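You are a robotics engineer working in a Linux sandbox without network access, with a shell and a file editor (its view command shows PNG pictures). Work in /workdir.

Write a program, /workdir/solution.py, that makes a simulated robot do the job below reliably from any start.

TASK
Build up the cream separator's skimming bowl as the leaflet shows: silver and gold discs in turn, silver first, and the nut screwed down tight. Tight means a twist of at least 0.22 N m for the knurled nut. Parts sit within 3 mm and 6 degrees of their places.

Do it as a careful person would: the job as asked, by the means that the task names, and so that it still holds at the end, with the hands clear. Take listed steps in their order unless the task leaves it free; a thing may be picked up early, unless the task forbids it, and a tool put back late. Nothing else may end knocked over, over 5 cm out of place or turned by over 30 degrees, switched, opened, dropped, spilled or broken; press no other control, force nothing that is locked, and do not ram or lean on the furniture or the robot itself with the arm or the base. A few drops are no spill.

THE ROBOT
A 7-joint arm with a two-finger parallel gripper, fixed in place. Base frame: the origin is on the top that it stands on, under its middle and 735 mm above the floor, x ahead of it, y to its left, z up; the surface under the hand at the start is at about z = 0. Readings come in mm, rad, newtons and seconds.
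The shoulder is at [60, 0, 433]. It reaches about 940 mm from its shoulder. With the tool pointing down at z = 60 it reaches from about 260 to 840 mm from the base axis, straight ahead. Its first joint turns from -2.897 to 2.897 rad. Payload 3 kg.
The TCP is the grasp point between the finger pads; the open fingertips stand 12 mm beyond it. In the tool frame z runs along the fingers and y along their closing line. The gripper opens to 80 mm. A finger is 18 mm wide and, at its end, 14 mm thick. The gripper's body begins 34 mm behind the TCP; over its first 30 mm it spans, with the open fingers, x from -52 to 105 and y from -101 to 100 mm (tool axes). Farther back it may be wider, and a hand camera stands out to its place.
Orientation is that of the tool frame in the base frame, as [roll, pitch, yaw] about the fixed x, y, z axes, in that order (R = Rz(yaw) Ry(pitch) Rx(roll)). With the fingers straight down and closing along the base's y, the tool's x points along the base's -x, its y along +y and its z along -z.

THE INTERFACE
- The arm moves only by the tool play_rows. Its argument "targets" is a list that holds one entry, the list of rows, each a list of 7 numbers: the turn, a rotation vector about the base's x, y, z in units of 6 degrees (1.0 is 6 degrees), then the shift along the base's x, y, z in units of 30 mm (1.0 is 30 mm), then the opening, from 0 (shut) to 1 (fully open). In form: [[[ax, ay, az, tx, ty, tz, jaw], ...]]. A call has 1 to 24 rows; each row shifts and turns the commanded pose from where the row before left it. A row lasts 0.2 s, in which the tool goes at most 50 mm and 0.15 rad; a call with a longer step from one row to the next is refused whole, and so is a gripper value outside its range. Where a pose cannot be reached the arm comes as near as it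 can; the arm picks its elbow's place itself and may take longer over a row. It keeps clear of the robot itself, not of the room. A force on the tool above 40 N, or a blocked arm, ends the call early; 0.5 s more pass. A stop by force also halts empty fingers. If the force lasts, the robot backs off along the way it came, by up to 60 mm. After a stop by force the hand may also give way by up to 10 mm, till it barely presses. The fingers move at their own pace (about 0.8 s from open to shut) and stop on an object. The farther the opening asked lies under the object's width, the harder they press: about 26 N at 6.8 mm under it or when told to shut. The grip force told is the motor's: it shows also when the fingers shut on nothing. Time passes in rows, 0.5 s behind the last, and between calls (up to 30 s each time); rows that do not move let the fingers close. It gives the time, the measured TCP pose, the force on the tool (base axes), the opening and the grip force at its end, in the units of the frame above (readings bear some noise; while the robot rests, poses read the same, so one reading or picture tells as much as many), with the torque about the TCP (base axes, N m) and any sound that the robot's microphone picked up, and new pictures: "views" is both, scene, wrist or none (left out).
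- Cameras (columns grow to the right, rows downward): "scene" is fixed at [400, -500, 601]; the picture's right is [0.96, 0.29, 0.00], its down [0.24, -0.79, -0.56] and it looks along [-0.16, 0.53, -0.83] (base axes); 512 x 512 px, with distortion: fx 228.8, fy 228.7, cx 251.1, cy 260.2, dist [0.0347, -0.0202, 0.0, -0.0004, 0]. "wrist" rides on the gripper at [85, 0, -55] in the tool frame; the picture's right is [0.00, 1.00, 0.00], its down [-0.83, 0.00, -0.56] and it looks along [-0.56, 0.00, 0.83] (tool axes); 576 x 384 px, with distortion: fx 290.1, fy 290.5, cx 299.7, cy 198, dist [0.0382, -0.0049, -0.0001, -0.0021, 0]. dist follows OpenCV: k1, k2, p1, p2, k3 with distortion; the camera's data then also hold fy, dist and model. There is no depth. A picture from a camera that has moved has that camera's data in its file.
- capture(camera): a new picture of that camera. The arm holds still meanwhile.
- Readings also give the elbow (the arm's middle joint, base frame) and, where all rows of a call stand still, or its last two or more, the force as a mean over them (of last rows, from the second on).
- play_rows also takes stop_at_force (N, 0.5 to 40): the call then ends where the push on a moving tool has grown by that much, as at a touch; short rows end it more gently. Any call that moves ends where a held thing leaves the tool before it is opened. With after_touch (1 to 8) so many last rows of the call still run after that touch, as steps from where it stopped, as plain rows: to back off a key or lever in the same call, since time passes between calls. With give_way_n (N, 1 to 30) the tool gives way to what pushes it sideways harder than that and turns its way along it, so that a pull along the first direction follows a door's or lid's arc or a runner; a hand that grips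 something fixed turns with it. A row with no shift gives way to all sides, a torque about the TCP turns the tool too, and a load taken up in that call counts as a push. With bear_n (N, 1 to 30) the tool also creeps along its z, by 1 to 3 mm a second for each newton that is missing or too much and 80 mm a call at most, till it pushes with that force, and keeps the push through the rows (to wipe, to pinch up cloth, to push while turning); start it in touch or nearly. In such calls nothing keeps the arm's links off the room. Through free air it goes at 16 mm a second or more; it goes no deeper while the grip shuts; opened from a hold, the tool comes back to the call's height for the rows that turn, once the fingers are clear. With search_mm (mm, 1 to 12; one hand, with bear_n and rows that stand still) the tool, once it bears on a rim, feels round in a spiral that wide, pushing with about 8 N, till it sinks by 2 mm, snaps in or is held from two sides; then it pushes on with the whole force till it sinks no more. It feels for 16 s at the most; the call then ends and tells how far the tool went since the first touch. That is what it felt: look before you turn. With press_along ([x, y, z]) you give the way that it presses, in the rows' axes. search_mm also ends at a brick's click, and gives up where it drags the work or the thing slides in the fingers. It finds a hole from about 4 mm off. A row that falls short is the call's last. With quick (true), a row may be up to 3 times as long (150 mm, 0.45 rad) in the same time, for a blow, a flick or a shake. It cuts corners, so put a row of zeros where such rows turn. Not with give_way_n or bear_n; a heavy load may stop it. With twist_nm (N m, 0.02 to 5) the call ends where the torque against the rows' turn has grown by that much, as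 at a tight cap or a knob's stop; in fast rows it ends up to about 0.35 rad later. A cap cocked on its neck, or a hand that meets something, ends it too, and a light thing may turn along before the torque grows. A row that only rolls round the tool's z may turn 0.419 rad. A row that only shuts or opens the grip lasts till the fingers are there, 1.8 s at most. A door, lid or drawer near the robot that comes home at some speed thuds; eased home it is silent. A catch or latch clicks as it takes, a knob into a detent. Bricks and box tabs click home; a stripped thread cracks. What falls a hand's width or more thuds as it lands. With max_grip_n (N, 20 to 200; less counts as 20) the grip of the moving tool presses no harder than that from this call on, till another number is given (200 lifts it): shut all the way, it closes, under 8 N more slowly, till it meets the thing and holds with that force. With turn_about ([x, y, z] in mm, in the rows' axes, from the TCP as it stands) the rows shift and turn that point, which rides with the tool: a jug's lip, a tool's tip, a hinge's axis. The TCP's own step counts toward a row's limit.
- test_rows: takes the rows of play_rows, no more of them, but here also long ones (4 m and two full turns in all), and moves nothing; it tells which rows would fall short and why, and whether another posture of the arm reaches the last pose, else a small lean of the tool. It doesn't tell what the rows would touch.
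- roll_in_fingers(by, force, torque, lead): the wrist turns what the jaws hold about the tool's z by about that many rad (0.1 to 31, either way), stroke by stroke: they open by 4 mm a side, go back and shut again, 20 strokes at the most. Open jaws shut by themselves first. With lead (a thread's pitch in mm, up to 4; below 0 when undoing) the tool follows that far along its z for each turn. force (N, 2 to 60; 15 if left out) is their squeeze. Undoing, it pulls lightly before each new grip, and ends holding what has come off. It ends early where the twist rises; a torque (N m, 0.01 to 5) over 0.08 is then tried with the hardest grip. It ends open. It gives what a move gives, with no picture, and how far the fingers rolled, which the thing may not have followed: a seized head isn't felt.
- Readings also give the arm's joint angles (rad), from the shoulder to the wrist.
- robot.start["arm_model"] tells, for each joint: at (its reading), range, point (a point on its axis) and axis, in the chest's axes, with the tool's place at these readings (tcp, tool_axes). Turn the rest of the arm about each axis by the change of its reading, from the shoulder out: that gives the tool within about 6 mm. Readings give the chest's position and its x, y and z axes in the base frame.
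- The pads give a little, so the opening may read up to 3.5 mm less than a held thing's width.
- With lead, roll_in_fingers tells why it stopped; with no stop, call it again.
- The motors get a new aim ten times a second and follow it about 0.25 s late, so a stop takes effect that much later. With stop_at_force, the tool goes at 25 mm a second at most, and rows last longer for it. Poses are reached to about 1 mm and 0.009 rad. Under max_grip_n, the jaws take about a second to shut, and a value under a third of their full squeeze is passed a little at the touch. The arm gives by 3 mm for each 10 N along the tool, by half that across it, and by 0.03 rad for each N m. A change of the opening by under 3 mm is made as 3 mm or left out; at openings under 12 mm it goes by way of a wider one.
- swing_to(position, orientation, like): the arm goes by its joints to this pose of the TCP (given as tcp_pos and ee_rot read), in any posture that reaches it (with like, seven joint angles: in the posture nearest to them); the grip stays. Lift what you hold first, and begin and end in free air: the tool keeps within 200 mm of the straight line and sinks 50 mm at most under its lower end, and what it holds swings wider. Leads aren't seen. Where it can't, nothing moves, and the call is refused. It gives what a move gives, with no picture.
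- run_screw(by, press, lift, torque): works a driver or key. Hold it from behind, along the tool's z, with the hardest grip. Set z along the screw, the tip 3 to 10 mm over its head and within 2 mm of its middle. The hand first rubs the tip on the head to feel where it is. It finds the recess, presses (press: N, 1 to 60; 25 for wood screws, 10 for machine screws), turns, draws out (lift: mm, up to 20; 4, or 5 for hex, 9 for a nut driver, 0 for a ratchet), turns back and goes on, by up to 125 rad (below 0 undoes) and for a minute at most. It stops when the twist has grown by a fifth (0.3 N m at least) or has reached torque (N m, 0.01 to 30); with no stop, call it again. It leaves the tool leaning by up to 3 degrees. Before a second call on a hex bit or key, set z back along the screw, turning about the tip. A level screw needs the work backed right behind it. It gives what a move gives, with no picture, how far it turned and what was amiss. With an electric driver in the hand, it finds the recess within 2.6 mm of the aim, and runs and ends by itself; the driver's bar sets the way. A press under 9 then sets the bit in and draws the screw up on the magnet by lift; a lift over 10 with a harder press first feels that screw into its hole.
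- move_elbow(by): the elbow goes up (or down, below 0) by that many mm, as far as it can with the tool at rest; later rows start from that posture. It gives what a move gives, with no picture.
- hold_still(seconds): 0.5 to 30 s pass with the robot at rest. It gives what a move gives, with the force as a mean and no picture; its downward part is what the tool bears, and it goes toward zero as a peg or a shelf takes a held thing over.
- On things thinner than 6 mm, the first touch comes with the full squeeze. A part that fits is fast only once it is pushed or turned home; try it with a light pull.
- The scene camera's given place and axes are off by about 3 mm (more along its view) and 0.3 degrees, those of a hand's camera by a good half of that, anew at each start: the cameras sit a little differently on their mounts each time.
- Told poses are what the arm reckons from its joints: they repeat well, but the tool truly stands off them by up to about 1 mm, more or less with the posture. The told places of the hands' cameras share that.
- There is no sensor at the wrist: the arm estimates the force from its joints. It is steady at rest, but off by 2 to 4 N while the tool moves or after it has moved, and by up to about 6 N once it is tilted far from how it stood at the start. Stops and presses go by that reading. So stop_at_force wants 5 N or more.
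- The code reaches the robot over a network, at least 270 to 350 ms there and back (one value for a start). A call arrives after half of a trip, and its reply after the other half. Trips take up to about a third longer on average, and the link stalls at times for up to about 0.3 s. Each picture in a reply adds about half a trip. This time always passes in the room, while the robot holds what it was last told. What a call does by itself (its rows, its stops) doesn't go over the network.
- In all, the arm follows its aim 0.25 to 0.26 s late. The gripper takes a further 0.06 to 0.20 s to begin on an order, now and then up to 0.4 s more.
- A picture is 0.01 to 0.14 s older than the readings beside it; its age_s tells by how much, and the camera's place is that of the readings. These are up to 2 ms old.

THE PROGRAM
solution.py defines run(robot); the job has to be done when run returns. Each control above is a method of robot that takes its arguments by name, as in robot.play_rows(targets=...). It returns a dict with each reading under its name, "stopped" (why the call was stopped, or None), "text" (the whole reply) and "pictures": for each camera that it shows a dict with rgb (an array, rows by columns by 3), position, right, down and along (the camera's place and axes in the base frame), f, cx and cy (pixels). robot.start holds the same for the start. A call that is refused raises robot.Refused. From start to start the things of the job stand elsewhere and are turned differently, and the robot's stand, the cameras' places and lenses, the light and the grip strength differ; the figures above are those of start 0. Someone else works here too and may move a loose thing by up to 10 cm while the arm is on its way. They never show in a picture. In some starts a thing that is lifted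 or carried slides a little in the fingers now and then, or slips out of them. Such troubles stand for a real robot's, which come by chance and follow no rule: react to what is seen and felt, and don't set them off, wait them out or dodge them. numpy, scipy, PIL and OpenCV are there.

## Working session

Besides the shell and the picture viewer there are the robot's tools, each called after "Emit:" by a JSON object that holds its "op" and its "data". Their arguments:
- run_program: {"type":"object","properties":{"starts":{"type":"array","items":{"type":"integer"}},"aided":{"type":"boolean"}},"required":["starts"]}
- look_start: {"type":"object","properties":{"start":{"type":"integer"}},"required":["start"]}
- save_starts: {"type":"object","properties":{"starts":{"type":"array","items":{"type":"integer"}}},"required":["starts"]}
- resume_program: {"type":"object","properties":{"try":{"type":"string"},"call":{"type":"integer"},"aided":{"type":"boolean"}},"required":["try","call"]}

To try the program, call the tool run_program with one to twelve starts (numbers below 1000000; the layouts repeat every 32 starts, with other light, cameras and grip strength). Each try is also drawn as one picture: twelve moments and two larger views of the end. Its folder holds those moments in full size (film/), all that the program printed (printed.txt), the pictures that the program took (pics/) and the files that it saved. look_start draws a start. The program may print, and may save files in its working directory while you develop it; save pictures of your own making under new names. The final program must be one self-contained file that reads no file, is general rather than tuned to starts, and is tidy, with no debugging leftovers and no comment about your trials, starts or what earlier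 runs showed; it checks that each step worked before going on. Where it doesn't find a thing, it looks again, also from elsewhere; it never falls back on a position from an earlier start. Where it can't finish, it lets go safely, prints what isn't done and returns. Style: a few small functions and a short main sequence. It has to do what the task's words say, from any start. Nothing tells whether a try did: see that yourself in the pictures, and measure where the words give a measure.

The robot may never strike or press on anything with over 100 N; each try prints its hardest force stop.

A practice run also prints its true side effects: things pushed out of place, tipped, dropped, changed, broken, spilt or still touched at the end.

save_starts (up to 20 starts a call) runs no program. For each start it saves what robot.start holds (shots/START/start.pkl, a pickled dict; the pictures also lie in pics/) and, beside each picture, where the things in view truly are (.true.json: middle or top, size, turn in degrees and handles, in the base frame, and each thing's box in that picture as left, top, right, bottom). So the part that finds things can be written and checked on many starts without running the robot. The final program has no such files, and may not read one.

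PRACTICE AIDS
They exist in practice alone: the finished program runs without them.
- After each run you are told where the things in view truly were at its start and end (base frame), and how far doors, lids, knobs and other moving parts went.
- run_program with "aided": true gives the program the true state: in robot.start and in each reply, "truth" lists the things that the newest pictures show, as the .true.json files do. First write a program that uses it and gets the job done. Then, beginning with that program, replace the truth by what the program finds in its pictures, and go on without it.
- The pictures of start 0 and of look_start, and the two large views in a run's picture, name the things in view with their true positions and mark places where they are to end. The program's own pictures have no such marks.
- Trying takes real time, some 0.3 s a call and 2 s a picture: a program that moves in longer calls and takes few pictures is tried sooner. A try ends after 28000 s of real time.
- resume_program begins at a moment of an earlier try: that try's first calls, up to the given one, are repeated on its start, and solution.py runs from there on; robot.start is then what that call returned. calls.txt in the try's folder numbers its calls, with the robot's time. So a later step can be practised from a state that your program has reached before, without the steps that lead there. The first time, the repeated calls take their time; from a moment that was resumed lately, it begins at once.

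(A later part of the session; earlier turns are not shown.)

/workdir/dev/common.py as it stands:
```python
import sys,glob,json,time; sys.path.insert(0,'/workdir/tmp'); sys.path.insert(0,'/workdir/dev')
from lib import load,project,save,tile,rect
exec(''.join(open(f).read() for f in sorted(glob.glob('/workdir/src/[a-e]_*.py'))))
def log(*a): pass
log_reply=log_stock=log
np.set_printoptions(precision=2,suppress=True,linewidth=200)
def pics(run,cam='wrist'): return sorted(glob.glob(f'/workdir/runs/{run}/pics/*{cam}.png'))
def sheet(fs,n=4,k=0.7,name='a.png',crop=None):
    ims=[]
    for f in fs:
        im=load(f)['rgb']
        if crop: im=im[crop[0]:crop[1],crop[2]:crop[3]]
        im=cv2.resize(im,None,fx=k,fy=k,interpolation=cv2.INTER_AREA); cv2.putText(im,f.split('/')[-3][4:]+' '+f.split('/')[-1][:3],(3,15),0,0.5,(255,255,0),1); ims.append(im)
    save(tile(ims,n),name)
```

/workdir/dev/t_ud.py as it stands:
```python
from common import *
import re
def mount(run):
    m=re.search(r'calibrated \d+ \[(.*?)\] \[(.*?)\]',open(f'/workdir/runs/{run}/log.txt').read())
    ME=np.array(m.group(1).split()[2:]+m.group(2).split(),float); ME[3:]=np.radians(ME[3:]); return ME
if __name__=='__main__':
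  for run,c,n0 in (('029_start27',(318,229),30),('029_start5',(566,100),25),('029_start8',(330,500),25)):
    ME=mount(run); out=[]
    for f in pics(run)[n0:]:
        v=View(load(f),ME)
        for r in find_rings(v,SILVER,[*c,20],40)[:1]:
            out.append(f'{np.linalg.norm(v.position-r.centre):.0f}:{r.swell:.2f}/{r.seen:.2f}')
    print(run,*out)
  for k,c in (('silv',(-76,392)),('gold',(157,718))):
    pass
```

```bash
cd /workdir; sed -n 520,800p solution.py
```

```text
    def map_fixtures(self, views):
        """Notes the holder, the boards, the leaflet, the wall behind it and the tin."""
        (x, y, self.turn), _ = find_row(views)
        self.bowl, row = np.array([x, y, 0]), direction(self.turn)
        outward = np.cross(row, UP) * np.sign(np.cross(row, UP) @ (self.map_leaflet(views) - self.bowl))
        wall = np.array([[*-outward, -(outward @ self.bowl + find_wall(views, self.bowl, outward) - 30)]])
        self.boards = [block(self.bowl + side * BOARD_DISTANCE * row, self.turn, 76, 76, -1, 7) for side in (-1, 1)]
        robot_plate, holder = block([-30, 42], 0, 176, 175, 65, 100), block(self.bowl, self.turn, 66, 50, 0, 22)
        self.solids = [wall, robot_plate, holder, *self.boards]
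        tin = find_tin(views, self.bowl)
        if tin is not None:
            self.solids.append(block(tin, self.turn, 80, 80, 0, 140))

    def map_leaflet(self, views):
        """Notes the room that the leaflet takes up, and gives the middle of its lower edge."""
        (x, y, turn), _ = find_leaflet(views, self.bowl, self.turn)
        edge, face = np.array([x, y, 0]), 0.89 * direction(turn + 90) + 0.45 * UP
        self.leaflet = np.vstack([block(edge + 96 * direction(turn - 90), turn, 212, 98, 0, 268), [*face, face @ edge]])
        return edge

    def may_stand(self, point, foot):
        """Whether a part seen there may be taken for standing with its foot at that height."""
        on_board = any(depth_outside(point * [1, 1, 0], board) < 0 for board in self.boards)
        misses = sum(apart(point, place) < 8 for place in self.misses)
        return on_board == (foot > 0) and apart(point, self.bowl) > 45 and misses < 2

    def is_on_spindle(self, point):
        return apart(point, self.bowl) < 4

    def is_known(self, point):
        return any(apart(point, place) < 25 for place in [self.bowl] + [part.top for part in self.parts])

    def is_drawing(self, view, point):
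        return depth_outside(np.linspace(view.position, point, 100), self.leaflet).min() < 0

    def obstacles(self):
        """Upright cylinders (x, y, radius, top) round the robot, the pegs, the bowl and the parts."""
        posts = self.posts + [(*self.bowl[:2], 41, BOWL_RIM), (*self.bowl[:2], 11, SPINDLE_TOP)]
        return np.array(posts + [cylinder for part in self.parts for cylinder in part.cylinders()])

    def clearance(self, points, posts):
        """How far points are from all that stands on the table."""
        side = np.linalg.norm(points[..., None, :2] - posts[:, :2], axis=-1) - posts[:, 2]
        over = points[..., None, 2] - posts[:, 3]
        gap = np.where((side > 0) & (over > 0), np.hypot(side, over), np.maximum(side, over)).min(-1)
        return np.min([gap] + [depth_outside(points, planes) for planes in (self.leaflet, *self.solids)], 0)

    def gaps(self, joints, outline, posts):
        """How near the arm comes to anything, for each posture."""
        centres, radii = self.arm.model.balls(joints, outline)
        return (np.minimum(self.clearance(centres, posts), centres[..., 2] + 6) - radii).min(1)

    def free_spots(self):
        """A few roomy places round the bowl, those in easy reach first."""
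        spots, chosen = np.vstack([self.bowl + radius * direction(HEADINGS) for radius in (140, 170, 200)]), []
        room = np.min([self.clearance(spots + z * UP, self.obstacles()) for z in (0, 80)], 0)
        for i in np.argsort(np.abs(apart(spots, self.arm.model.base) - 520) / 10 - np.minimum(room, 100)):
            if room[i] > 55 and all(apart(spots[i], other) > 100 for other in chosen):
                chosen.append(spots[i])
        return chosen[:3]

    def plan(self, foot, grips, opening=80, lift=0, wish=None, axes=np.eye(3)):
        """The best way to bring the hand down to a part with that foot and those axes.
        Earlier grips, the wished heading and level fingers count for more."""
        heading, choice = (a.ravel() for a in np.meshgrid(HEADINGS, np.arange(len(grips))))
        tilt, ahead, height = np.array(grips, float)[choice].T
        tcp = foot + (height[:, None] * UP - ahead[:, None] * direction(heading)) @ axes.T
        tool = axes @ orientation(heading, tilt)
        slant = tool[:, 2, 1]
        low, spare = self.arm.model.inverse(tcp, tool)
        high, spare_above = self.arm.model.inverse(tcp + lift * (UP - slant[:, None] * tool[:, :, 1]), tool, low)
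        spare, outline, posts = np.minimum(spare, spare_above), self.arm.outline(opening), self.obstacles()
        posts = posts[apart(posts, foot) > 15] if lift else posts
        gap = np.min([self.gaps(joints, outline, posts) for joints in (low, (low + high) / 2, high)], 0)
        cost = (0.4 * choice + (choice > 0) + 6 * np.abs(slant) - np.minimum(gap, 16) / 5 - 5 * np.minimum(spare, 0.3)
                - np.minimum(np.minimum(low, high)[:, 5], 0.4) + 0.1 * np.abs(high - self.arm.joints).sum(1))
        if wish is not None:
            cost += np.abs((heading - wish + 180) % 360 - 180) / 20
        for joints in self.dead_ends:
            cost += 3 * (np.abs(high - joints).max(1) < 0.25)
        cost[(spare < 0.02) | (gap < 2.5) | (np.abs(slant) > 0.65)] = np.inf
        best = cost.argmin()
        return Plan(cost[best], grips[choice[best]], tcp[best], tool[best], high[best]) if cost[best] < np.inf else None

    def is_free(self, start, goal, outline, posts, margin):
        joints = np.linspace(start, goal, int(np.abs(goal - start).max() / 0.03) + 3)
        z = self.arm.model.forward(joints)[0][:, 2]
        return z.min() > min(z[0], z[-1]) - 40 and self.gaps(joints, outline, posts).min() > margin

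    def route(self, goal):
        """Postures that lead to the goal without touching anything, by as small a detour as will do."""
        start, outline, posts, random = self.arm.joints, self.arm.outline(), self.obstacles(), np.random.default_rng(0)
        margin = min(14, self.gaps(np.array([start, goal]), outline, posts).min() - 3)
        limits = self.arm.model.limits + [0.05, -0.05]
        for size in np.linspace(0, 0.8, 600):
            count = random.integers(1, 3) if size else int(abs(goal[0] - start[0]) / 1.1)
            shares = np.sort(random.random(count)) if size else (np.arange(count) + 1) / (count + 1)
            detour = size * random.normal(size=7) * [0.3, 1, 0, 1, 0.3, 0.7, 0]
            stops = [np.clip(start + share * (goal - start) + detour, *limits.T) for share in shares]
            legs = zip([start] + stops, stops + [goal])
            if all(abs(b[0] - a[0]) < 1.3 and self.is_free(a, b, outline, posts, margin) for a, b in legs):
                return stops + [goal]
        return []

    def travel(self, plan):
        """Goes to the pose above a plan's; where that fails, later plans keep away from it."""
        route = self.route(plan.above)
        arrived = bool(route) and all(self.arm.swing(joints) for joints in route)
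        if not arrived:
            self.dead_ends.append(plan.above)
        return arrived

    def reach(self, *where, **how):
        """Plans and travels, by another plan if need be."""
        for _ in range(4):
            plan = self.plan(*where, **how)
            if not plan or self.travel(plan):
                return plan

    def look_at(self, point, grips=LOOK_DOWN, wish=None):
        return self.reach(point * [1, 1, 0], grips, wish=wish) and self.arm.look()


# ---------------------------------------------------------------- getting to know the bench

def azimuth(arm, point):
    x, y = (point - arm.model.base)[:2]
    return np.degrees(np.arctan2(y, x))


def look_around(arm, point):
    """Pictures to the left, ahead and to the right, from high above a point."""
    turn = azimuth(arm, point)
    reach = np.clip(apart(point, arm.model.base), 390, 560)
    tcp = np.tile(arm.model.base + reach * direction(turn) + 390 * UP, (3, 1))
    postures = arm.model.inverse(tcp, orientation(turn + np.array([280, 180, 80]), 0))[0]
    return [arm.look() for joints in postures if arm.swing(joints)]


def sightings(bench, view):
    """The parts still to be built in that a picture shows, the clearest first."""
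    found = []
    for kind in dict(bench.todo):
        for foot in (0, PEG_SEAT if kind in DISCS else BOARD_TOP):
            for ring in find_rings(view, kind, [*view.position[:2], foot + kind.height], 1.2 * view.position[2]):
                upside_down = kind in DISCS and not foot and ring.swell < -0.25
                if bench.may_stand(ring.centre, foot) and not upside_down and not bench.is_drawing(view, ring.centre):
                    found.append((ring.misfit(), Part(kind, ring.centre)))
    parts = []
    for _, part in sorted(found, key=lambda pair: pair[0]):
        if all(np.linalg.norm(view.pixels(part.top) - view.pixels(other.top)) > 8 for other in parts):
            parts.append(part)
    return parts


def take_stock(bench, view):
    """Notes the parts in a picture, forgets those whose place it shows bare, and tells whether any is new."""
    seen, known, patch = sightings(bench, view), bench.parts, plane_grid(0, 12, 4)
    bench.parts = seen + [part for part in known if all(apart(part.top, other.top) > 30 for other in seen)
                          and (view.surfaces(part.top + patch) == TABLE).mean() < 0.9]
    return any(all(apart(part.top, other.top) > 8 for other in known) for part in seen)


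def missing(bench):
    """The kinds of which fewer are in sight than are still to be built in."""
    needed = Counter(kind for kind, _ in bench.todo) - Counter(part.kind for part in bench.parts)
    return list(needed)


def search(bench, first=()):
    """Looks from one place after another till every part is found."""
    along, across = direction(bench.turn), direction(bench.turn + 90)
    spots = [bench.bowl + a * along + c * across for a, c in
             ((0, 0), (-280, 0), (280, 0), (200, 190), (-200, 190), (-200, -190), (200, -190), (480, 0), (-480, 0))]
    for wish in (None, bench.turn, bench.turn + 180):
        views = []
        for spot in [*first, *spots]:
            if missing(bench) and (view := bench.look_at(spot, wish=wish)):
                views.append(view)
                take_stock(bench, view)
                for kind in missing(bench):
                    stand_up(bench, kind, view)
        if views and missing(bench):
            bench.misses.clear()
            bench.map_leaflet(views)
    if missing(bench):
        raise Trouble(f"a {missing(bench)[0].name} is not to be found, or cannot be stood up")


def calibrate(bench, views):
    """Finds the bowl's axis and the hand camera's true place from the gasket, seen from all sides."""
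    def gaskets(some):
        return [(view, ring.centre) for view in some for ring in find_rings(view, GASKET, guess, 80)[:1]]

    guess, outward = bench.bowl + GASKET.height * UP, azimuth(bench.arm, bench.bowl)
    far, near = gaskets(views), []
    for turn, tilt in ((0, 0), (90, 45), (180, 0), (270, 45), (200, 45), (120, 0), (160, 30), (240, 15)):
        if len(near) < 4 and (view := bench.look_at(bench.bowl, [(tilt, 0, 165)], outward + turn)):
            views.append(view)
            near += gaskets([view])
    if len(near) < 3:
        raise Trouble("the bowl bottom is not to be seen")
    bench.bowl[:2], bench.arm.mount_error = fit_mount(*zip(*far, *near))


def survey(arm, todo):
    """Maps the fixtures, calibrates the hand camera and finds all parts."""
    scene = [View(arm.robot.start["pictures"]["scene"])]
    arm.rise_to(390)
    views = [] if find_row(scene)[1] > 0.25 else look_around(arm, arm.tcp)
    holder, score = find_row(scene + views)
    if score < 0.25:
        raise Trouble("the bowl's holder is not to be found")
    views += look_around(arm, np.r_[holder[:2], 0])
    bench = Bench(arm, scene + views, todo)
    views += filter(None, [bench.look_at(bench.bowl + side * 270 * direction(bench.turn)) for side in (-1, 1)])
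    bench.map_fixtures(scene + views)
    calibrate(bench, views)
    for view in views:
        take_stock(bench, View(view.picture, arm.mount_error))
    search(bench)
    for x, y, _ in (part.top for part in bench.parts if part.kind in DISCS and part.foot[2] > 5):
        bench.posts += [(x, y, 10, 47), (x, y, 14.5, 36)]
    return bench


# ---------------------------------------------------------------- handling one part

def placing(bench, kind, grip, seat):
    """Arguments of the plan that brings a part to its seat. A disc is let go a little
    above it, because the fingertips reach below its rim."""
    foot = max(seat + 13.5 - min(grip[2], 10), BOWL_RIM + 18 - grip[2]) if kind in DISCS else seat
    return bench.bowl + foot * UP, [grip], kind.opening, SPINDLE_TOP + 20 - foot


def choose_part(bench, kind, seat):
    """The part of that kind that is easiest to get at, in a grip that also works at the bowl."""
    grips = [grip for grip in kind.grips if bench.plan(*placing(bench, kind, grip, seat))]
    parts, options = [part for part in bench.parts if part.kind is kind], []
    for part in [part for part in parts if bench.is_on_spindle(part.top)] or parts:
        suited = [grip for grip in grips if kind not in DISCS or (grip[2] > 12) == (part.foot[2] < 5)]
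        if suited and (plan := bench.plan(part.foot, suited, kind.opening, HOVER)):
            options.append((part, plan))
    return min(options, key=lambda option: option[1].cost, default=(parts[0], None))


def see_closely(bench, view, part):
    """Takes a part off the list and gives it as a near picture shows it, if that shows it standing there."""
    ring = fit_ring(view, part.kind, part.top)
    bench.parts = [other for other in bench.parts if apart(other.top, part.top) > 8]
    if ring.is_seen() or ring.alike and bench.is_on_spindle(part.top):
        return Part(part.kind, ring.centre)


def grasp(arm, part, grip):
    """Shuts the fingers if the part is between them, and notes how they hold it."""
    if not follow_ring(arm.look(), part.kind, part.top, [0]):
        return
    arm.grip(0)
    view = arm.look()
    ring = follow_ring(view, part.kind, part.top, [0])
    if ring and abs(arm.width - part.kind.width) < 3:
        closing_line = arm.tool[:, 1]
        top = part.top + closing_line * (closing_line @ (ring.centre - part.top))
        ring.centre = view.to_camera(ring.centre)
        arm.held = Held(part.kind, grip, arm.width, part.foot, view.to_camera(top), ring)
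    else:
        arm.grip(part.kind.opening)


def pick_up(bench, kind, seat):
    """Lifts a part of that kind, and tells whether that worked."""
    arm = bench.arm
    planned, plan = choose_part(bench, kind, seat)
    if not plan:
        bench.parts.remove(planned)
        turn_over(bench, Fallen(kind, planned.foot + kind.handle[1] * UP, 0, 0))
        return False
    arm.grip(kind.opening)
    if not bench.travel(plan) or take_stock(bench, view := arm.look()):
```

```bash
cd /workdir; sed -n 800,1090p solution.py
```

```text
    if not bench.travel(plan) or take_stock(bench, view := arm.look()):
        return False
    part = see_closely(bench, view, planned)
    if part and arm.ease_to(plan.tcp + part.top - planned.top):
        grasp(arm, part, plan.grip)
    if not arm.held:
        bench.dead_ends.append(plan.above)
        bench.misses.append(planned.top)
    arm.rise_to(plan.tcp[2] + HOVER)
    return bool(arm.held)


def held_foot(arm):
    """Where the held part's foot is now; it may have slid in the fingers."""
    view, held = arm.look(), arm.held
    before = view.to_room(held.ring.centre)
    ring = follow_ring(view, held.kind, before, np.arange(-14, 2), held.ring.swell)
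    slide = ring.centre - before if ring else np.zeros(3)
    return view.to_room(held.top) + slide - held.kind.height * UP


def lower(arm, foot):
    """Lowers the held part from above till its foot is at that place, and tells whether it got there."""
    kind, (_, _, height) = arm.held.kind, arm.held.grip
    lowest, play = (foot[2] + height, 4) if kind in DISCS else (0, 2.3)
    goal = arm.aim[0] + foot - held_foot(arm) - 3 * UP
    arm.move(np.r_[goal[:2], arm.aim[0][2]])
    arm.ease_to(np.r_[goal[:2], max(goal[2], lowest)])
    if held_foot(arm)[2] < foot[2] + play:
        return True
    arm.feel_in()
    return held_foot(arm)[2] < foot[2] + play


def set_down(bench, foot, grips, opening, lift):
    """Carries the held part to a place and lets go of it there, if it goes all the way down."""
    arm = bench.arm
    for _ in range(2):
        plan = bench.reach(foot, grips, opening, lift)
        if plan and lower(arm, foot):
            arm.held = None
            arm.grip(opening - 3)
            arm.rise_to(CLEAR)
            return True
        arm.rise_to(foot[2] + grips[0][2] + lift)
    return False


def bring(bench, kind, seat):
    """Takes a part to its seat, or back to its place if it will not go on, and tells whether it went on."""
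    arm = bench.arm
    with suppress(Slipped):
        if pick_up(bench, kind, seat):
            if set_down(bench, *placing(bench, kind, arm.held.grip, seat)):
                return True
            if not set_down(bench, arm.held.origin, [arm.held.grip], kind.opening, HOVER):
                raise Trouble(f"the {kind.name} goes neither on nor back")
    arm.rise_to(CLEAR)
    take_stock(bench, arm.look())
    return False


def height_over(bench, kind, seat, play):
    """How far above its seat a part is on the spindle, if at all. What seems amiss is looked at from other sides."""
    guess, rises, found = bench.bowl + (seat + kind.height) * UP, np.arange(0, SPINDLE_TOP + 4 - seat, 1.5), []
    for turn in (None, 110, 250):
        view = bench.look_at(bench.bowl, LOOK_CLOSE, turn and azimuth(bench.arm, bench.bowl) + turn)
        ring = view and follow_ring(view, kind, guess, rises)
        if ring and ring.seen > 0.3 and bench.is_on_spindle(ring.centre):
            if ring.centre[2] - guess[2] < play:
                return ring.centre[2] - guess[2]
            if ring.seen > 0.45:
                found.append(ring.centre[2] - guess[2])
    return min(found, default=np.inf)


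# ---------------------------------------------------------------- a part that has fallen over

@dataclass
class Fallen:
    """A part that lies on the table or rests askew on something."""
    kind: Kind
    middle: np.ndarray  # of its handle
    lean: float
    heading: float      # the way in which its top points
    fit: float = 1      # 1 where the pictures agree entirely


def leaning(heading, lean):
    return Rot.from_euler("ZY", [heading, lean], degrees=True).as_matrix()


def handle_height(kind, lean):
    """How high the middle of the handle is when the part leans that far on the table."""
    (radius, z), angle = np.array(kind.profile).T, np.radians(lean)
    return np.max(radius * np.sin(angle) + (kind.handle[1] - z) * np.cos(angle))


def handle_grip(tilt, height, upright=False):
    """The grip that has a handle at that height near the fingertips; beside an upright part they may meet the table."""
    sin, cos = np.sin(np.radians(tilt)), np.cos(np.radians(tilt))
    return tilt, 8 * sin, max(height + 8 * cos, 12 * cos + 9 * abs(sin) - 1 if upright else -np.inf)


def evidence(bench, view, kind, grid, step):
    """For each point of a level grid, how far the picture speaks for a stray part of that kind."""
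    rays, posts, labels = grid - view.position, bench.obstacles(), view.surfaces(grid)
    taken = np.any([bench.clearance(view.position + rays * (z - view.position[2]) / rays[..., 2:], posts) < 5
                    for z in (2, 12, 24, 38, 55, 75, 100, 125)], 0)
    shown = (labels > 0) & ~taken & (view.pixels(grid)[1] < 0.73 * len(view.rgb))    # the fingers show below
    table, around = shown & (labels == TABLE), (150 // step, 150 // step)
    on_table = cv2.blur(np.float32(table), around) > 0.5 * cv2.blur(np.float32(shown), around)
    return np.float32(np.where(table, -0.6, shown & on_table & has_colour(view.colours(grid), kind.colour)))


def silhouette(view, kind, middle, lean, heading, step):
    """What a leaning part covers of a level grid through its handle."""
    circles = np.array([radius * direction(HEADINGS) + (z - kind.handle[1]) * UP for radius, z in kind.profile])
    sight, half = middle - view.position, 100 // step
    rays = sight + circles @ leaning(heading, lean).T
    cells = (rays * sight[2] / rays[..., 2:] - sight)[..., :2] / step + half
    mask = np.zeros((2 * half + 1,) * 2, np.float32)
    for pair in zip(cells, cells[1:]):
        cv2.fillConvexPoly(mask, cv2.convexHull(np.int32(np.vstack(pair).round())), 1)
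    return mask / sight[2] ** 2


def find_fallen(bench, views, kind, near, half, step):
    """The pose on the table whose silhouettes explain most of what the pictures show near a place."""
    found = []
    for lean in (0, *kind.falls):
        middle = np.r_[near[:2], handle_height(kind, lean)]
        grid = plane_grid(middle, half, step)
        maps = [evidence(bench, view, kind, grid, step) for view in views]
        for heading in np.arange(0, 360 if lean % 180 else 1, 4 * step):
            masks = [silhouette(view, kind, middle, lean, heading, step) for view in views]
            score = sum(cv2.filter2D(values, -1, mask, borderType=cv2.BORDER_CONSTANT)
                        for values, mask in zip(maps, masks))
            place = grid.reshape(-1, 3)[score.argmax()]
            found.append((score.max(), Fallen(kind, place, lean, heading, score.max() / np.sum(masks))))
    return max(found, key=lambda pair: pair[0])[1]


def find_askew(bench, views, kind, near):
    """The roughly upright pose near a place in which the pictures agree best on the part's ring."""
    by_neck = replace(kind, handle=(kind.width, max(kind.grips[0][2] - 8, 0)))
    tilts, found = [(0, 0), *product((12, 24, 36, 48), range(0, 360, 30))], []
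    for (lean, heading), rise in product(tilts, range(-10, 50, 2)):
        axes = leaning(heading, lean)
        grid = np.r_[near[:2], kind.height] + plane_grid(rise * UP, 50, RING_STEP) @ axes.T
        score = np.median([ring_contrast(view, kind, grid) for view in views], 0)
        middle = grid.reshape(-1, 3)[score.argmax()] - (kind.height - by_neck.handle[1]) * axes[:, 2]
        possible = middle[2] > handle_height(by_neck, lean) - 3 and not bench.is_known(middle)
        found.append(Fallen(by_neck, middle, lean, heading, possible * score.max() / 100))
    return max(found, key=lambda fallen: fallen.fit)


def ways_to_turn(bench, fallen, opening):
    """Yields a plan to take a fallen part, and where and in which pose to put it down, the most upright first.
    One that the hand cannot bring upright at once is laid on its side, or only brought into the open."""
    kind, axes, takes = fallen.kind, leaning(fallen.heading, fallen.lean), []
    for side, tilt in ((1, -30), (-1, 45), (1, -37.5), (-1, 55), (1, -15), (-1, 30), (-1, 15), (1, 0), (1, 20)):
        grip = handle_grip(tilt + side * fallen.lean, kind.handle[1], not fallen.lean)
        if take := bench.plan(fallen.middle - kind.handle[1] * axes[:, 2], [grip], opening, HOVER, axes=axes):
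            takes.append((take, side))
    takes.sort(key=lambda pair: pair[0].cost)
    leans = [lean for lean in (0, *kind.rights, *kind.falls) if lean <= fallen.lean]
    for lean, spot, (take, side) in product(leans, bench.free_spots(), takes):
        drop = 25 if kind in DISCS and lean in kind.rights else 0
        put = handle_grip(take.grip[0] - side * lean, handle_height(kind, lean) + drop, not lean)
        if abs(put[0] - 25) < 65 and bench.plan(spot, [put], opening, HOVER):
            yield take, spot, put


def turn_over(bench, fallen):
    """Tries to put a fallen part on a free spot, as near to upright as the hand can turn it. False if out of reach."""
    arm, kind, opening = bench.arm, fallen.kind, min(80, fallen.kind.handle[0] + 18)
    arm.grip(opening)
    ways = (way for way in ways_to_turn(bench, fallen, opening) if bench.travel(way[0]))
    take, spot, put = next(ways, (None, None, None))
    if not take:
        return False
    above = arm.aim[0]
    if arm.ease_to(take.tcp):
        arm.grip(0)
    if not 10 < arm.width < opening - 4:
        bench.dead_ends.append(take.above)
        arm.grip(opening)
        return arm.move(above, step=15)
    arm.held = Held(kind, take.grip, arm.width)
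    arm.move(above, step=15)
    if not (plan := bench.reach(spot, [put], opening, HOVER) or bench.travel(take) and take):
        raise Trouble(f"the fallen {kind.name} cannot be put down")
    arm.ease_to(plan.tcp)
    arm.held = None
    arm.grip(opening)
    return arm.move(arm.aim[0] + 20 * (UP - arm.tool[:, 2]), step=5)


def stray_place(bench, view, kind):
    """Where a picture shows what may be a fallen part of that kind, or its ring where no part is known."""
    fallen = find_fallen(bench, [view], kind, view.position, 360, 4)
    rings = find_rings(view, kind, [*view.position[:2], kind.height + 10], view.position[2], share=0.33)
    places = [fallen.middle] * int(fallen.fit > 0.25) + [ring.centre for ring in rings]
    return next((place for place in places if not bench.is_known(place) and not bench.is_drawing(view, place)), None)


def stray_pose(bench, views, kind, place):
    """How a part lies near a place, going by its silhouettes or, if they fit poorly, by its ring."""
    fallen = find_fallen(bench, views, kind, find_fallen(bench, views, kind, place, 140, 3).middle, 90, 1)
    if fallen.fit < 0.65 and len(views) > 1:
        askew = find_askew(bench, views, kind, place)
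        if askew.fit > 0.4:
            return askew
    return fallen if fallen.fit > 0.3 else None


def stand_up(bench, kind, view):
    """Stands a part of that kind on its foot again, if the picture shows one that has fallen."""
    place = stray_place(bench, view, kind)
    for _ in range(0 if place is None else 5):
        wishes = azimuth(bench.arm, place) + np.array([70, 180, 290])
        views = [view for wish in wishes if (view := bench.look_at(place, LOOK_CLOSE + LOOK_DOWN, wish))]
        for view in views:
            take_stock(bench, view)
        if not (views and kind in missing(bench) and (fallen := stray_pose(bench, views, kind, place))):
            return
        poses = [replace(fallen, middle=fallen.middle + rise * UP, lean=lean)     # it may rest on a board's edge
                 for rise in (0, BOARD_TOP - 2) for lean in (fallen.lean, 0)]
        with suppress(Slipped):
            if not any(turn_over(bench, pose) for pose in poses):
                return
        place = bench.arm.tcp
        bench.arm.rise_to(CLEAR)


# ---------------------------------------------------------------- the job

def build_in(bench, kind, seat, play=7):
    """Sees one part to its seat, taking it up anew if it is moved, slips or sticks on the way."""
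    for _ in range(10):
        search(bench, [bench.arm.tcp])
        brought = bring(bench, kind, seat)
        if brought or missing(bench) and apart(bench.arm.tcp, bench.bowl) < 40:
            height = height_over(bench, kind, seat, play)
            if height < play or brought and height == np.inf:
                bench.posts += Part(kind, bench.bowl + (seat + kind.height) * UP).cylinders()
                return
            if height < np.inf:
                bench.parts.append(Part(kind, bench.bowl + (seat + height + kind.height) * UP))
    raise Trouble(f"the {kind.name} could not be brought to its seat")


def tighten(bench, play=4):
    """Turns the nut till it resists with the twist asked for and is seen to be down on the hood."""
    arm, height = bench.arm, STACK[-1][1] - NUT_SEAT
    for _ in range(3):
        arm.grip(NUT.opening)
        plan = bench.reach(bench.bowl + (NUT_SEAT + height) * UP, NUT.grips[:1], NUT.opening, 24)
        resists = plan and arm.ease_to(plan.tcp) and any(arm.screw(TWIST, PITCH) for _ in range(4))
        arm.rise_to(CLEAR)
        height = height_over(bench, NUT, NUT_SEAT, play)
        if resists and height < play:
            return
        if height == np.inf:
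            break
    raise Trouble("the nut could not be screwed down tight")


def withdraw(arm):
    """Sets down anything that is still held, and lifts the hand clear."""
    if arm.held:
        kind, arm.held = arm.held.kind, None
        arm.ease_to(arm.tcp * [1, 1, 0])
        arm.grip(kind.opening)
    arm.rise_to(260)


def run(robot):
    arm, todo = Arm(robot), list(STACK)
    try:
        bench = survey(arm, todo)
        while todo:
            build_in(bench, *todo[0])
            todo.pop(0)
        tighten(bench)
        print("The bowl is built up and its nut is tight.")
    except (Trouble, robot.Refused) as trouble:
        print(f"Stopped: {trouble}. Not done:", ", ".join([kind.name for kind, _ in todo] + ["tightening"]))
    withdraw(arm)
```

```bash
cd /workdir; cat dev/x_near.py; cat dev/ev.sh; cat dev/dn.py; ls; ls tries 2>/dev/null | tail; cat src/z_dev.py
```

```text
_set_down, _build_in, _state = set_down, build_in, {}
def set_down(bench, foot, grips, opening, lift):
    arm = bench.arm
    rng = _state.setdefault('rng', np.random.default_rng(int(abs(arm.joints).sum() * 1e4) + SEED))
    index = len(STACK) - len(bench.todo)
    chosen = _state.setdefault('chosen', {0, 9, 10, 11, *rng.choice(np.arange(1, 9), 2, replace=False).tolist()})
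    if index in chosen and bench.is_on_spindle(foot):
        chosen.discard(index); kind = arm.held.kind
        if rng.random() < 0.7:
            spot = foot + rng.uniform(25, 85) * direction(np.degrees(np.arctan2(*(arm.tcp - foot)[1::-1])) + rng.uniform(-40, 40))
        else:
            spot = foot + rng.choice([-1, 1]) * rng.uniform(165, 260) * direction(bench.turn) + rng.uniform(-70, 70) * direction(bench.turn + 90)
        if bench.reach(spot, grips, opening, lift):
            arm.held = None; arm.grip(kind.opening)
            log('SLIPPED (test)', kind.name, arm.reply); _state['open'] = kind.name
            raise Slipped
    return _set_down(bench, foot, grips, opening, lift)

def build_in(bench, kind, seat):
    _build_in(bench, kind, seat)
    if _state.pop('open', None): log('RESULT ok', kind.name)

def tighten(bench): pass
SEED = 0
#!/bin/bash
# usage: ev.sh RUN  -> events per start
for d in /workdir/runs/$1_*; do echo "== $(basename $d) $(cat $d/printed.txt | tr '\n' ' ' | cut -c1-150)"; grep "SLIPPED\|LANDED\|STUCK\|REFUSED\|NO ROUTE\|NOT THERE\|leant\|on spindle .*None\|in hand .*None err\|CANDIDATE\|FALLEN\|ASKEW\|WAY\|TAKEN\|PUT\|RESULT\|passed its limit" $d/log.txt | cut -c1-${2:-200}; done
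# usage: dn.py RUN [all] -> one line per forced drop (x_near.py)
import sys,glob,re
for d in sorted(glob.glob(f'/workdir/runs/{sys.argv[1]}_*')):
    print('==',d.split('/')[-1],open(d+'/printed.txt').read().split('. Not')[0].split('\n')[0][:70])
    ev=[]; head=''; t0=0; bowl=None
    def show(res,t):
        s=[]
        for e in ev:
            if not s or s[-1]!=e: s.append(e)
        if res!='ok' or s or len(sys.argv)>2: print(' ',head,' '.join(s)[:110],'=>',res,t-t0,'s')
    for l in open(d+'/log.txt'):
        w=l.split()
        if len(w)<2: continue
        if w[1]=='calibrated': bowl=[float(w[3][1:]),float(w[4])]
        if 'SLIPPED (test)' in l: head=f'{w[0]} {w[3][:4]}'; ev=[]; t0=int(w[0]); first=True
        elif not head: continue
        elif w[1]=='SLIPPED': ev.append('slip!')
        elif w[1]=='LANDED' and first:
            first=False
            for m in re.finditer(r'\(\((\S+) (\S+) (\S+)\) (\d+)',l.replace('(((','((')):
                x,y,z,t=map(float,m.groups()); r=((x-bowl[0])**2+(y-bowl[1])**2)**.5
                if not(t==0 and (z==36 or r<4 and 'silv' in head or r<4 and 'gold' in head)): head+=f' ({x:.0f},{y:.0f},{z:.0f}) r{r:.0f} t{t:.0f}'
        elif w[1] in('FALLEN','ASKEW'): m=re.search(r'\] (\S+) (\S+) (\S+)',l); ev.append(f'{w[1][0]}{float(m[1]):.0f}/{float(m[3]):.2f}')
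        elif w[1]=='WAY': ev.append('>'+re.search(r'-> (\S+)',l)[1])
        elif w[1] in('TAKEN','PUT') and 'stopped' in l: ev.append(w[1][0]+'!')
        elif w[1]=='NOT': ev.append('nt')
        elif w[1]=='STUCK': ev.append('stuck')
        elif 'passed its limit' in l and w[1]=='.': ev.append('40N')
        elif w[1]=='RESULT': show('ok',int(w[0])); head=''
    if head: show('FAIL',int(w[0]))
__pycache__
bak
build.sh
dev
keep
pics
runs
shots
solution.py
src
start0
tmp


_LOG = open('log.txt', 'w')
_T = [0, 0]
def _fmt(x):
    if isinstance(x, dict):
        _T[0] = x['t']
        extra = [l for l in x['text'].split('\n') if l.split(':')[0] not in ('t','tcp_pos','ee_rot','contact_force','torque','grip_width','finger_force','joint angles','elbow','chest position','chest axes',"joints allow a turn about the tool's z of",'truth','pictures','mean force','stopped','stops so far')]
        return f"at {x['tcp_pos']} F{x['contact_force']} w{x['grip_width']} {(x['stopped'] or '').split('; the commanded')[0]} {[l for l in extra if l != x['stopped']] or ''}"
    if isinstance(x, np.ndarray): return str(np.round(x.astype(float), 2).tolist()).replace(', ', ' ')
    if isinstance(x, (float, np.floating)): return f'{x:.2f}'
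    if isinstance(x, (list, tuple)): return '(' + ' '.join(map(_fmt, x)) + ')'
    return str(x)
def log(*a):
    line = ' '.join(map(_fmt, a)); print(f'{_T[0]:.0f}', line, file=_LOG, flush=True)
def _near(arm, p):
    c = [(np.linalg.norm(np.r_[t['centre'][:2], t['foot_top_z'][1]] - p), i) for i, t in enumerate(getattr(arm, 'truth', []))]
    return arm.truth[min(c)[1]] if c and min(c)[0] < 60 else None
def truth_near(arm, p):
    t = _near(arm, p)
    return t and (t['name'], t['centre'], t['tilt'], t['foot_top_z'])
def truth_error(arm, p):
    t = _near(arm, p)
    return t and (p - np.array(t['centre']) - UP * arm.held.kind.height / 2, t['tilt'])
def log_reply(arm, aim):
    r = arm.reply
    if r.get('pictures'): arm.truth = r.get('truth') or []
    log('.', r, arm.joints)
def log_stock(bench, seen):
    for p in seen:
        if not any(o.kind is p.kind and apart(o.top, p.top) < 10 for o in bench.parts): log('new', p.kind.name, p.top)
def finish_log(arm):
    print('end t', _T[0])
```

```bash
cd /workdir; python dev/dn.py 042 all | cut -c1-230
```

```text
== 042_start200 Stopped: a silver disc is not to be found, or cannot be stood up
  86 dist (33,393,18) r299 t105  => ok 4 s
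  236 gold (326,235,10) r145 t180 F180/0.78 >55 => ok 128 s
  470 silv F180/0.13 A12/0.16 F180/0.13 A48/0.18 F0/0.00 A36/0.14 F180/0.01 A48/0.15 F180/0.02 A24/0.14 F180/0.10 A24/0.1 => FAIL 719 s
== 042_start201 Stopped: a distributor is not to be found, or cannot be stood up
  85 dist (702,233,30) r282 t105 F105/0.02 A48/0.37 F105/0.02 A12/0.36 F105/0.03 A36/0.30 F0/0.07 A48/0.14 F105/0.02 A12/0.24 F105/0.01 A24/0.2 => FAIL 435 s
== 042_start202 The bowl is built up and its nut is tight.
  87 dist (244,586,32) r107 t0  => ok 39 s
  193 gold (184,374,10) r115 t0  => ok 44 s
  476 gold F180/0.65 >180 F180/0.85 >55 => ok 203 s
  702 top (51,539,20) r188 t116 F115/0.98 >30 => ok 115 s
  838 hood (33,247,38) r304 t0  => ok 44 s
  902 nut (242,360,9) r120 t180 F180/0.82 >90 P! => ok 132 s
== 042_start203 The bowl is built up and its nut is tight.
  86 dist (507,199,18) r332 t105 F105/0.62 A24/0.19 >15 => ok 129 s
  281 gold (464,411,10) r151 t0  => ok 42 s
  350 silv (316,348,10) r132 t180 F180/0.82 >55 => ok 123 s
  742 top (297,532,38) r62 t34 F180/0.06 A36/0.56 >0 => ok 122 s
  889 hood (288,281,50) r202 t0  => ok 38 s
  951 nut (332,369,9) r110 t180 F180/0.84 >90 P! => ok 126 s
== 042_start204 Stopped: a silver disc is not to be found, or cannot be stood up
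  105 dist (312,352,22) r81 t97 F105/0.42 A12/0.40 >35 => ok 141 s
  270 silv (280,623,38) r199 t40 F180/0.00 A12/0.45 => FAIL 262 s
== 042_start205 Stopped: a silver disc is not to be found, or cannot be stood up
  90 dist (-3,840,32) r541 t0  => ok 55 s
  292 gold (261,243,10) r138 t0  => ok 42 s
  358 silv F180/0.00 A24/0.21 F0/0.00 A24/0.08 F0/0.00 A48/0.12 F0/0.00 A48/0.14 F180/0.01 A48/0.15 F180/0.01 A48/0.23 F1 => FAIL 620 s
== 042_start206 Stopped: the top disc could not be brought to its seat
  166 gold (183,335,10) r153 t180 F180/0.84 >55 => ok 128 s
  501 silv (296,575,10) r115 t180 F180/0.81 >62 slip! => ok 188 s
  748 top (519,825,16) r449 t0  => FAIL 74 s
== 042_start207 Stopped: the nut could not be brought to its seat
  126 silv (436,7,10) r277 t180 F180/0.81 >55 => ok 126 s
  361 gold F180/0.82 >55 => ok 144 s
  690 top (745,166,16) r316 t180 F180/0.93 >115 F115/0.98 >30 => ok 202 s
  917 hood (463,426,34) r142 t113 F114/0.79 >27 P! => ok 122 s
  1060 nut (509,289,32) r57 t0  => FAIL 26 s
```

```bash
cd /workdir; ls runs/042_start200 runs/042_start200/film; grep -n "SLIPPED\|LANDED" runs/042_start200/log.txt | cut -c1-300; grep -n "SLIPPED\|LANDED" runs/042_start205/log.txt | cut -c1-300; cat dev/near.py; cat dev/look.py
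```

```text
runs/042_start200:
calls.txt
film
film.png
log.txt
pics
printed.txt
solution.py

runs/042_start200/film:
00_0s.png
01_40s.png
02_89s.png
03_131s.png
04_193s.png
05_274s.png
06_349s.png
07_486s.png
08_690s.png
09_862s.png
10_1026s.png
11_1190s.png
66:86 SLIPPED (test) distributor at [299.4, 382.4, 203.7] F[-1.5, 0.1, 0.6] w36.7  
68:87 LANDED (((33.00 393.00 18.00) 105 (-26.00 61.00)))
210:236 SLIPPED (test) gold disc at [352.9, 323.3, 149.4] F[0.5, -1.5, -1.4] w72.5  
213:238 LANDED (((329.00 382.00 46.00) 0 (36.00 57.00)) ((326.00 235.00 10.00) 180 (0.00 21.00)) ((285.00 85.00 36.00) 0 (26.00 46.00)) ((375.00 85.00 36.00) 0 (26.00 46.00)))
407:470 SLIPPED (test) silver disc at [318.3, 460.1, 148.8] F[-2.7, 0.1, -0.6] w72.2  ['heard: thud']
410:472 LANDED ()
69:90 SLIPPED (test) distributor at [220.8, 601.7, 206.8] F[0.5, 1.5, -1.2] w36.8  
71:91 LANDED (((-3.00 840.00 32.00) 0 (0.00 64.00)))
89:104 LANDED (((-3.00 840.00 32.00) 0 (0.00 64.00)))
261:292 SLIPPED (test) gold disc at [287.0, 314.8, 148.8] F[0.4, -1.2, -2.6] w72.6  
265:294 LANDED (((236.00 174.00 36.00) 0 (26.00 46.00)) ((281.00 380.00 49.00) 0 (39.00 59.00)) ((235.00 85.00 36.00) 0 (26.00 46.00)) ((261.00 243.00 10.00) 0 (0.00 21.00)))
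325:358 SLIPPED (test) silver disc at [293.4, 462.0, 148.7] F[-0.3, 3.2, -0.8] w72.3  ['heard: thud']
328:361 LANDED ()
# usage: near.py run:first:last:x:y:z[:n] ...  crops of wrist pictures (by call number) round a point, nearest first
from common import *
ims=[]
for a in sys.argv[1:]:
    run,c0,c1,x,y,z,*n=a.split(':'); c=np.array([x,y,z],float); got=[]
    for f in pics(run):
        k=int(f.split('/')[-1].split('_')[0])
        if int(c0)<=k<=int(c1):
            v=View(load(f)); u,w=v.pixels(c)
            if 40<u<536 and 30<w<280: got.append((np.linalg.norm(v.position-c),k,v))
    got.sort(key=lambda g:g[0]); n=int(n[0]) if n else 3
    for d,k,v in got[::max(1,len(got)//(2*n))][:n]:
        u,w=v.pixels(c); s=85*290/d
        im=cv2.warpAffine(v.picture['rgb'],np.array([[150/s,0,150-u*150/s],[0,150/s,150-w*150/s]]),(300,300))
        cv2.putText(im,f'{run[9:]} {k}',(3,15),0,0.5,(255,255,0),1); ims.append(im)
save(tile(ims,4),'a.png')
# usage: look.py run:t0:t1:x:y ...   shows the nearest wrist pictures between those times that have the point in view
from common import *
from t_ud import mount
import re
def timed(run):
    log=[l for l in open(f'/workdir/runs/{run}/log.txt')]
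    at=[(int(l.split()[0]),np.array(re.search(r'at \[(.*?)\]',l).group(1).split(','),float)) for l in log if l.split()[1]=='.']
    out=[]; i=0
    for f in pics(run):
        p=load(f); R=np.array([p['right'],p['down'],p['along']]); z=-0.56*R[1]+0.83*R[2]; x=-0.83*R[1]-0.56*R[2]; tcp=p['position']-85*x+55*z
        while i<len(at)-1 and np.linalg.norm(at[i][1]-tcp)>4: i+=1
        out.append((at[i][0],f,p))
    return out
def pick(run,t0,t1,c,n):
    ME=mount(run); r=[]
    for t,f,p in timed(run):
        if not t0<=t<=t1: continue
        v=View(p,ME); u,w=v.pixels(np.array(c,float))
        if 20<u<556 and 15<w<290: r.append((np.linalg.norm(v.position-c),f,v))
    return sorted(r,key=lambda x:x[0])[:n]
if __name__=='__main__':
    ims=[]
    for a in sys.argv[1:]:
        run,t0,t1,x,y=a.split(':'); c=[float(x),float(y),25]
        got=pick(run,int(t0),int(t1),c,30); print(a,len(got))
        for d,f,v in (got[:1]+got[len(got)//2:][:1]):
            im=v.picture['rgb'].copy(); cv2.circle(im,tuple(int(k) for k in v.pixels(np.array(c))),int(60*290/d),(255,255,0),1)
            cv2.putText(im,a+' '+f[-13:-10],(3,15),0,0.5,(255,255,0),1); ims.append(im)
    save(tile(ims,2),'a.png')
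```

View /workdir/runs/042_start200/film.png

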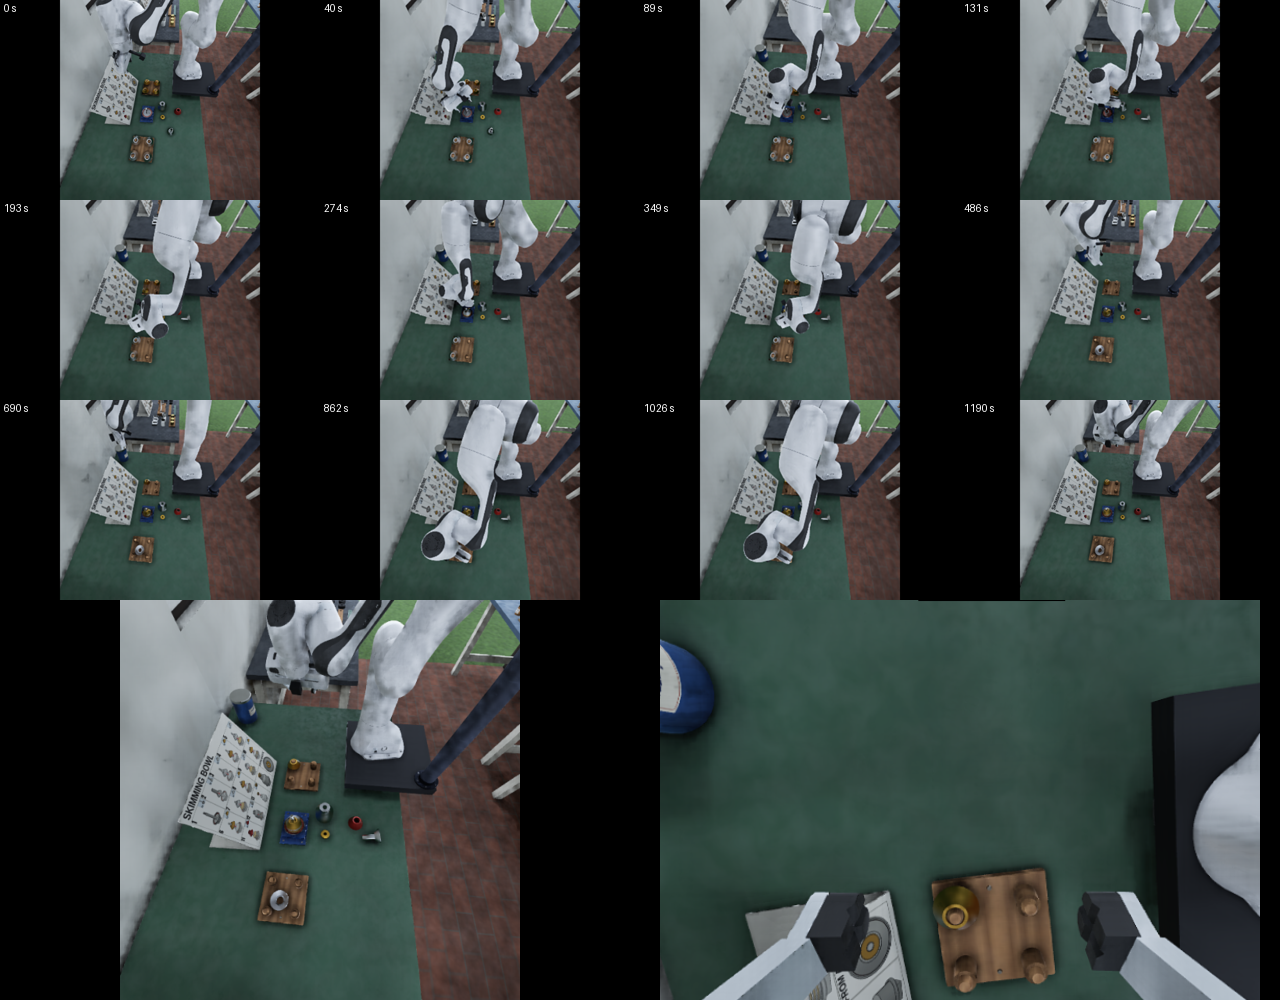

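```bash
cd /workdir; cat runs/042_start200/printed.txt; cat runs/042_start205/printed.txt; sed -n 405,425p runs/042_start200/log.txt | cut -c1-220
```

```text
Stopped: a silver disc is not to be found, or cannot be stood up. Not done: silver disc, gold disc, top disc, hood, nut, tightening
end t 1189.4
Stopped: a silver disc is not to be found, or cannot be stood up. Not done: silver disc, gold disc, silver disc, gold disc, top disc, hood, nut, tightening
end t 978.1
469 . at [318.8, 459.7, 149.0] F[-2.5, 1.0, -0.6] w57.2   [1.03 0.83 -0.0 1.56 0.09 1.53 0.07]
470 . at [318.3, 460.1, 148.8] F[-2.7, 0.1, -0.6] w72.2  ['heard: thud'] [1.03 0.84 -0.0 1.56 0.08 1.53 0.07]
470 SLIPPED (test) silver disc at [318.3, 460.1, 148.8] F[-2.7, 0.1, -0.6] w72.2  ['heard: thud']
471 . at [318.1, 459.9, 170.1] F[-2.3, 0.2, -1.7] w72.2   [1.03 0.79 -0.0 1.58 0.08 1.55 0.07]
472 . at [318.1, 460.0, 170.0] F[-2.3, 0.2, -1.7] w72.2   [1.03 0.79 -0.0 1.58 0.08 1.56 0.07]
472 LANDED ()
472 plan [318.1 460.0 0.0] (25 54 300) h 232.50 gap 151.11 spare 1.23 n 167
475 . at [350.6, 503.3, 300.2] F[-1.0, 0.0, -0.7] w72.2   [1.03 0.5 -0.0 1.66 0.05 1.41 0.1]
476 . at [350.9, 503.1, 300.2] F[-0.8, -0.1, -0.8] w72.2   [1.03 0.5 -0.0 1.66 0.05 1.41 0.1]
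476 CANDIDATE silver disc [287.11 744.69 0.0] 0.03 ()
476 plan [331.42 379.51 0.0] (25 54 300) h 225.00 gap 140.73 spare 1.10 n 179
480 . at [369.7, 417.5, 300.2] F[-0.8, 0.8, 0.7] w72.2   [0.95 0.32 -0.04 1.94 0.07 1.31 0.09]
481 . at [369.7, 417.7, 300.1] F[-0.8, 0.8, 0.6] w72.2   [0.95 0.32 -0.04 1.94 0.07 1.31 0.09]
481 CANDIDATE silver disc [560.65 455.58 20.0] 0.00 ()
481 plan [330.94 99.51 0.0] (25 54 300) h 187.50 gap 146.51 spare 0.46 n 116
486 . at [384.3, 106.2, 300.5] F[-0.6, 0.3, 0.4] w72.2   [0.28 -0.16 0.0 2.58 0.07 1.16 0.11]
487 . at [384.4, 106.7, 300.5] F[-0.6, 0.3, 0.4] w72.2   [0.28 -0.16 0.0 2.58 0.07 1.16 0.11]
487 CANDIDATE silver disc [284.49 87.43 20.0] 0.04 ()
487 plan [331.89 659.51 0.0] (25 54 300) h 157.50 gap 144.53 spare 0.89 n 120
493 . at [381.3, 638.6, 300.2] F[0.9, -1.5, -0.5] w72.2   [0.99 0.7 0.02 1.38 0.45 1.18 1.19]
494 . at [381.5, 638.7, 299.7] F[1.0, -1.4, -0.2] w72.2   [0.99 0.7 0.02 1.39 0.45 1.17 1.19]
```

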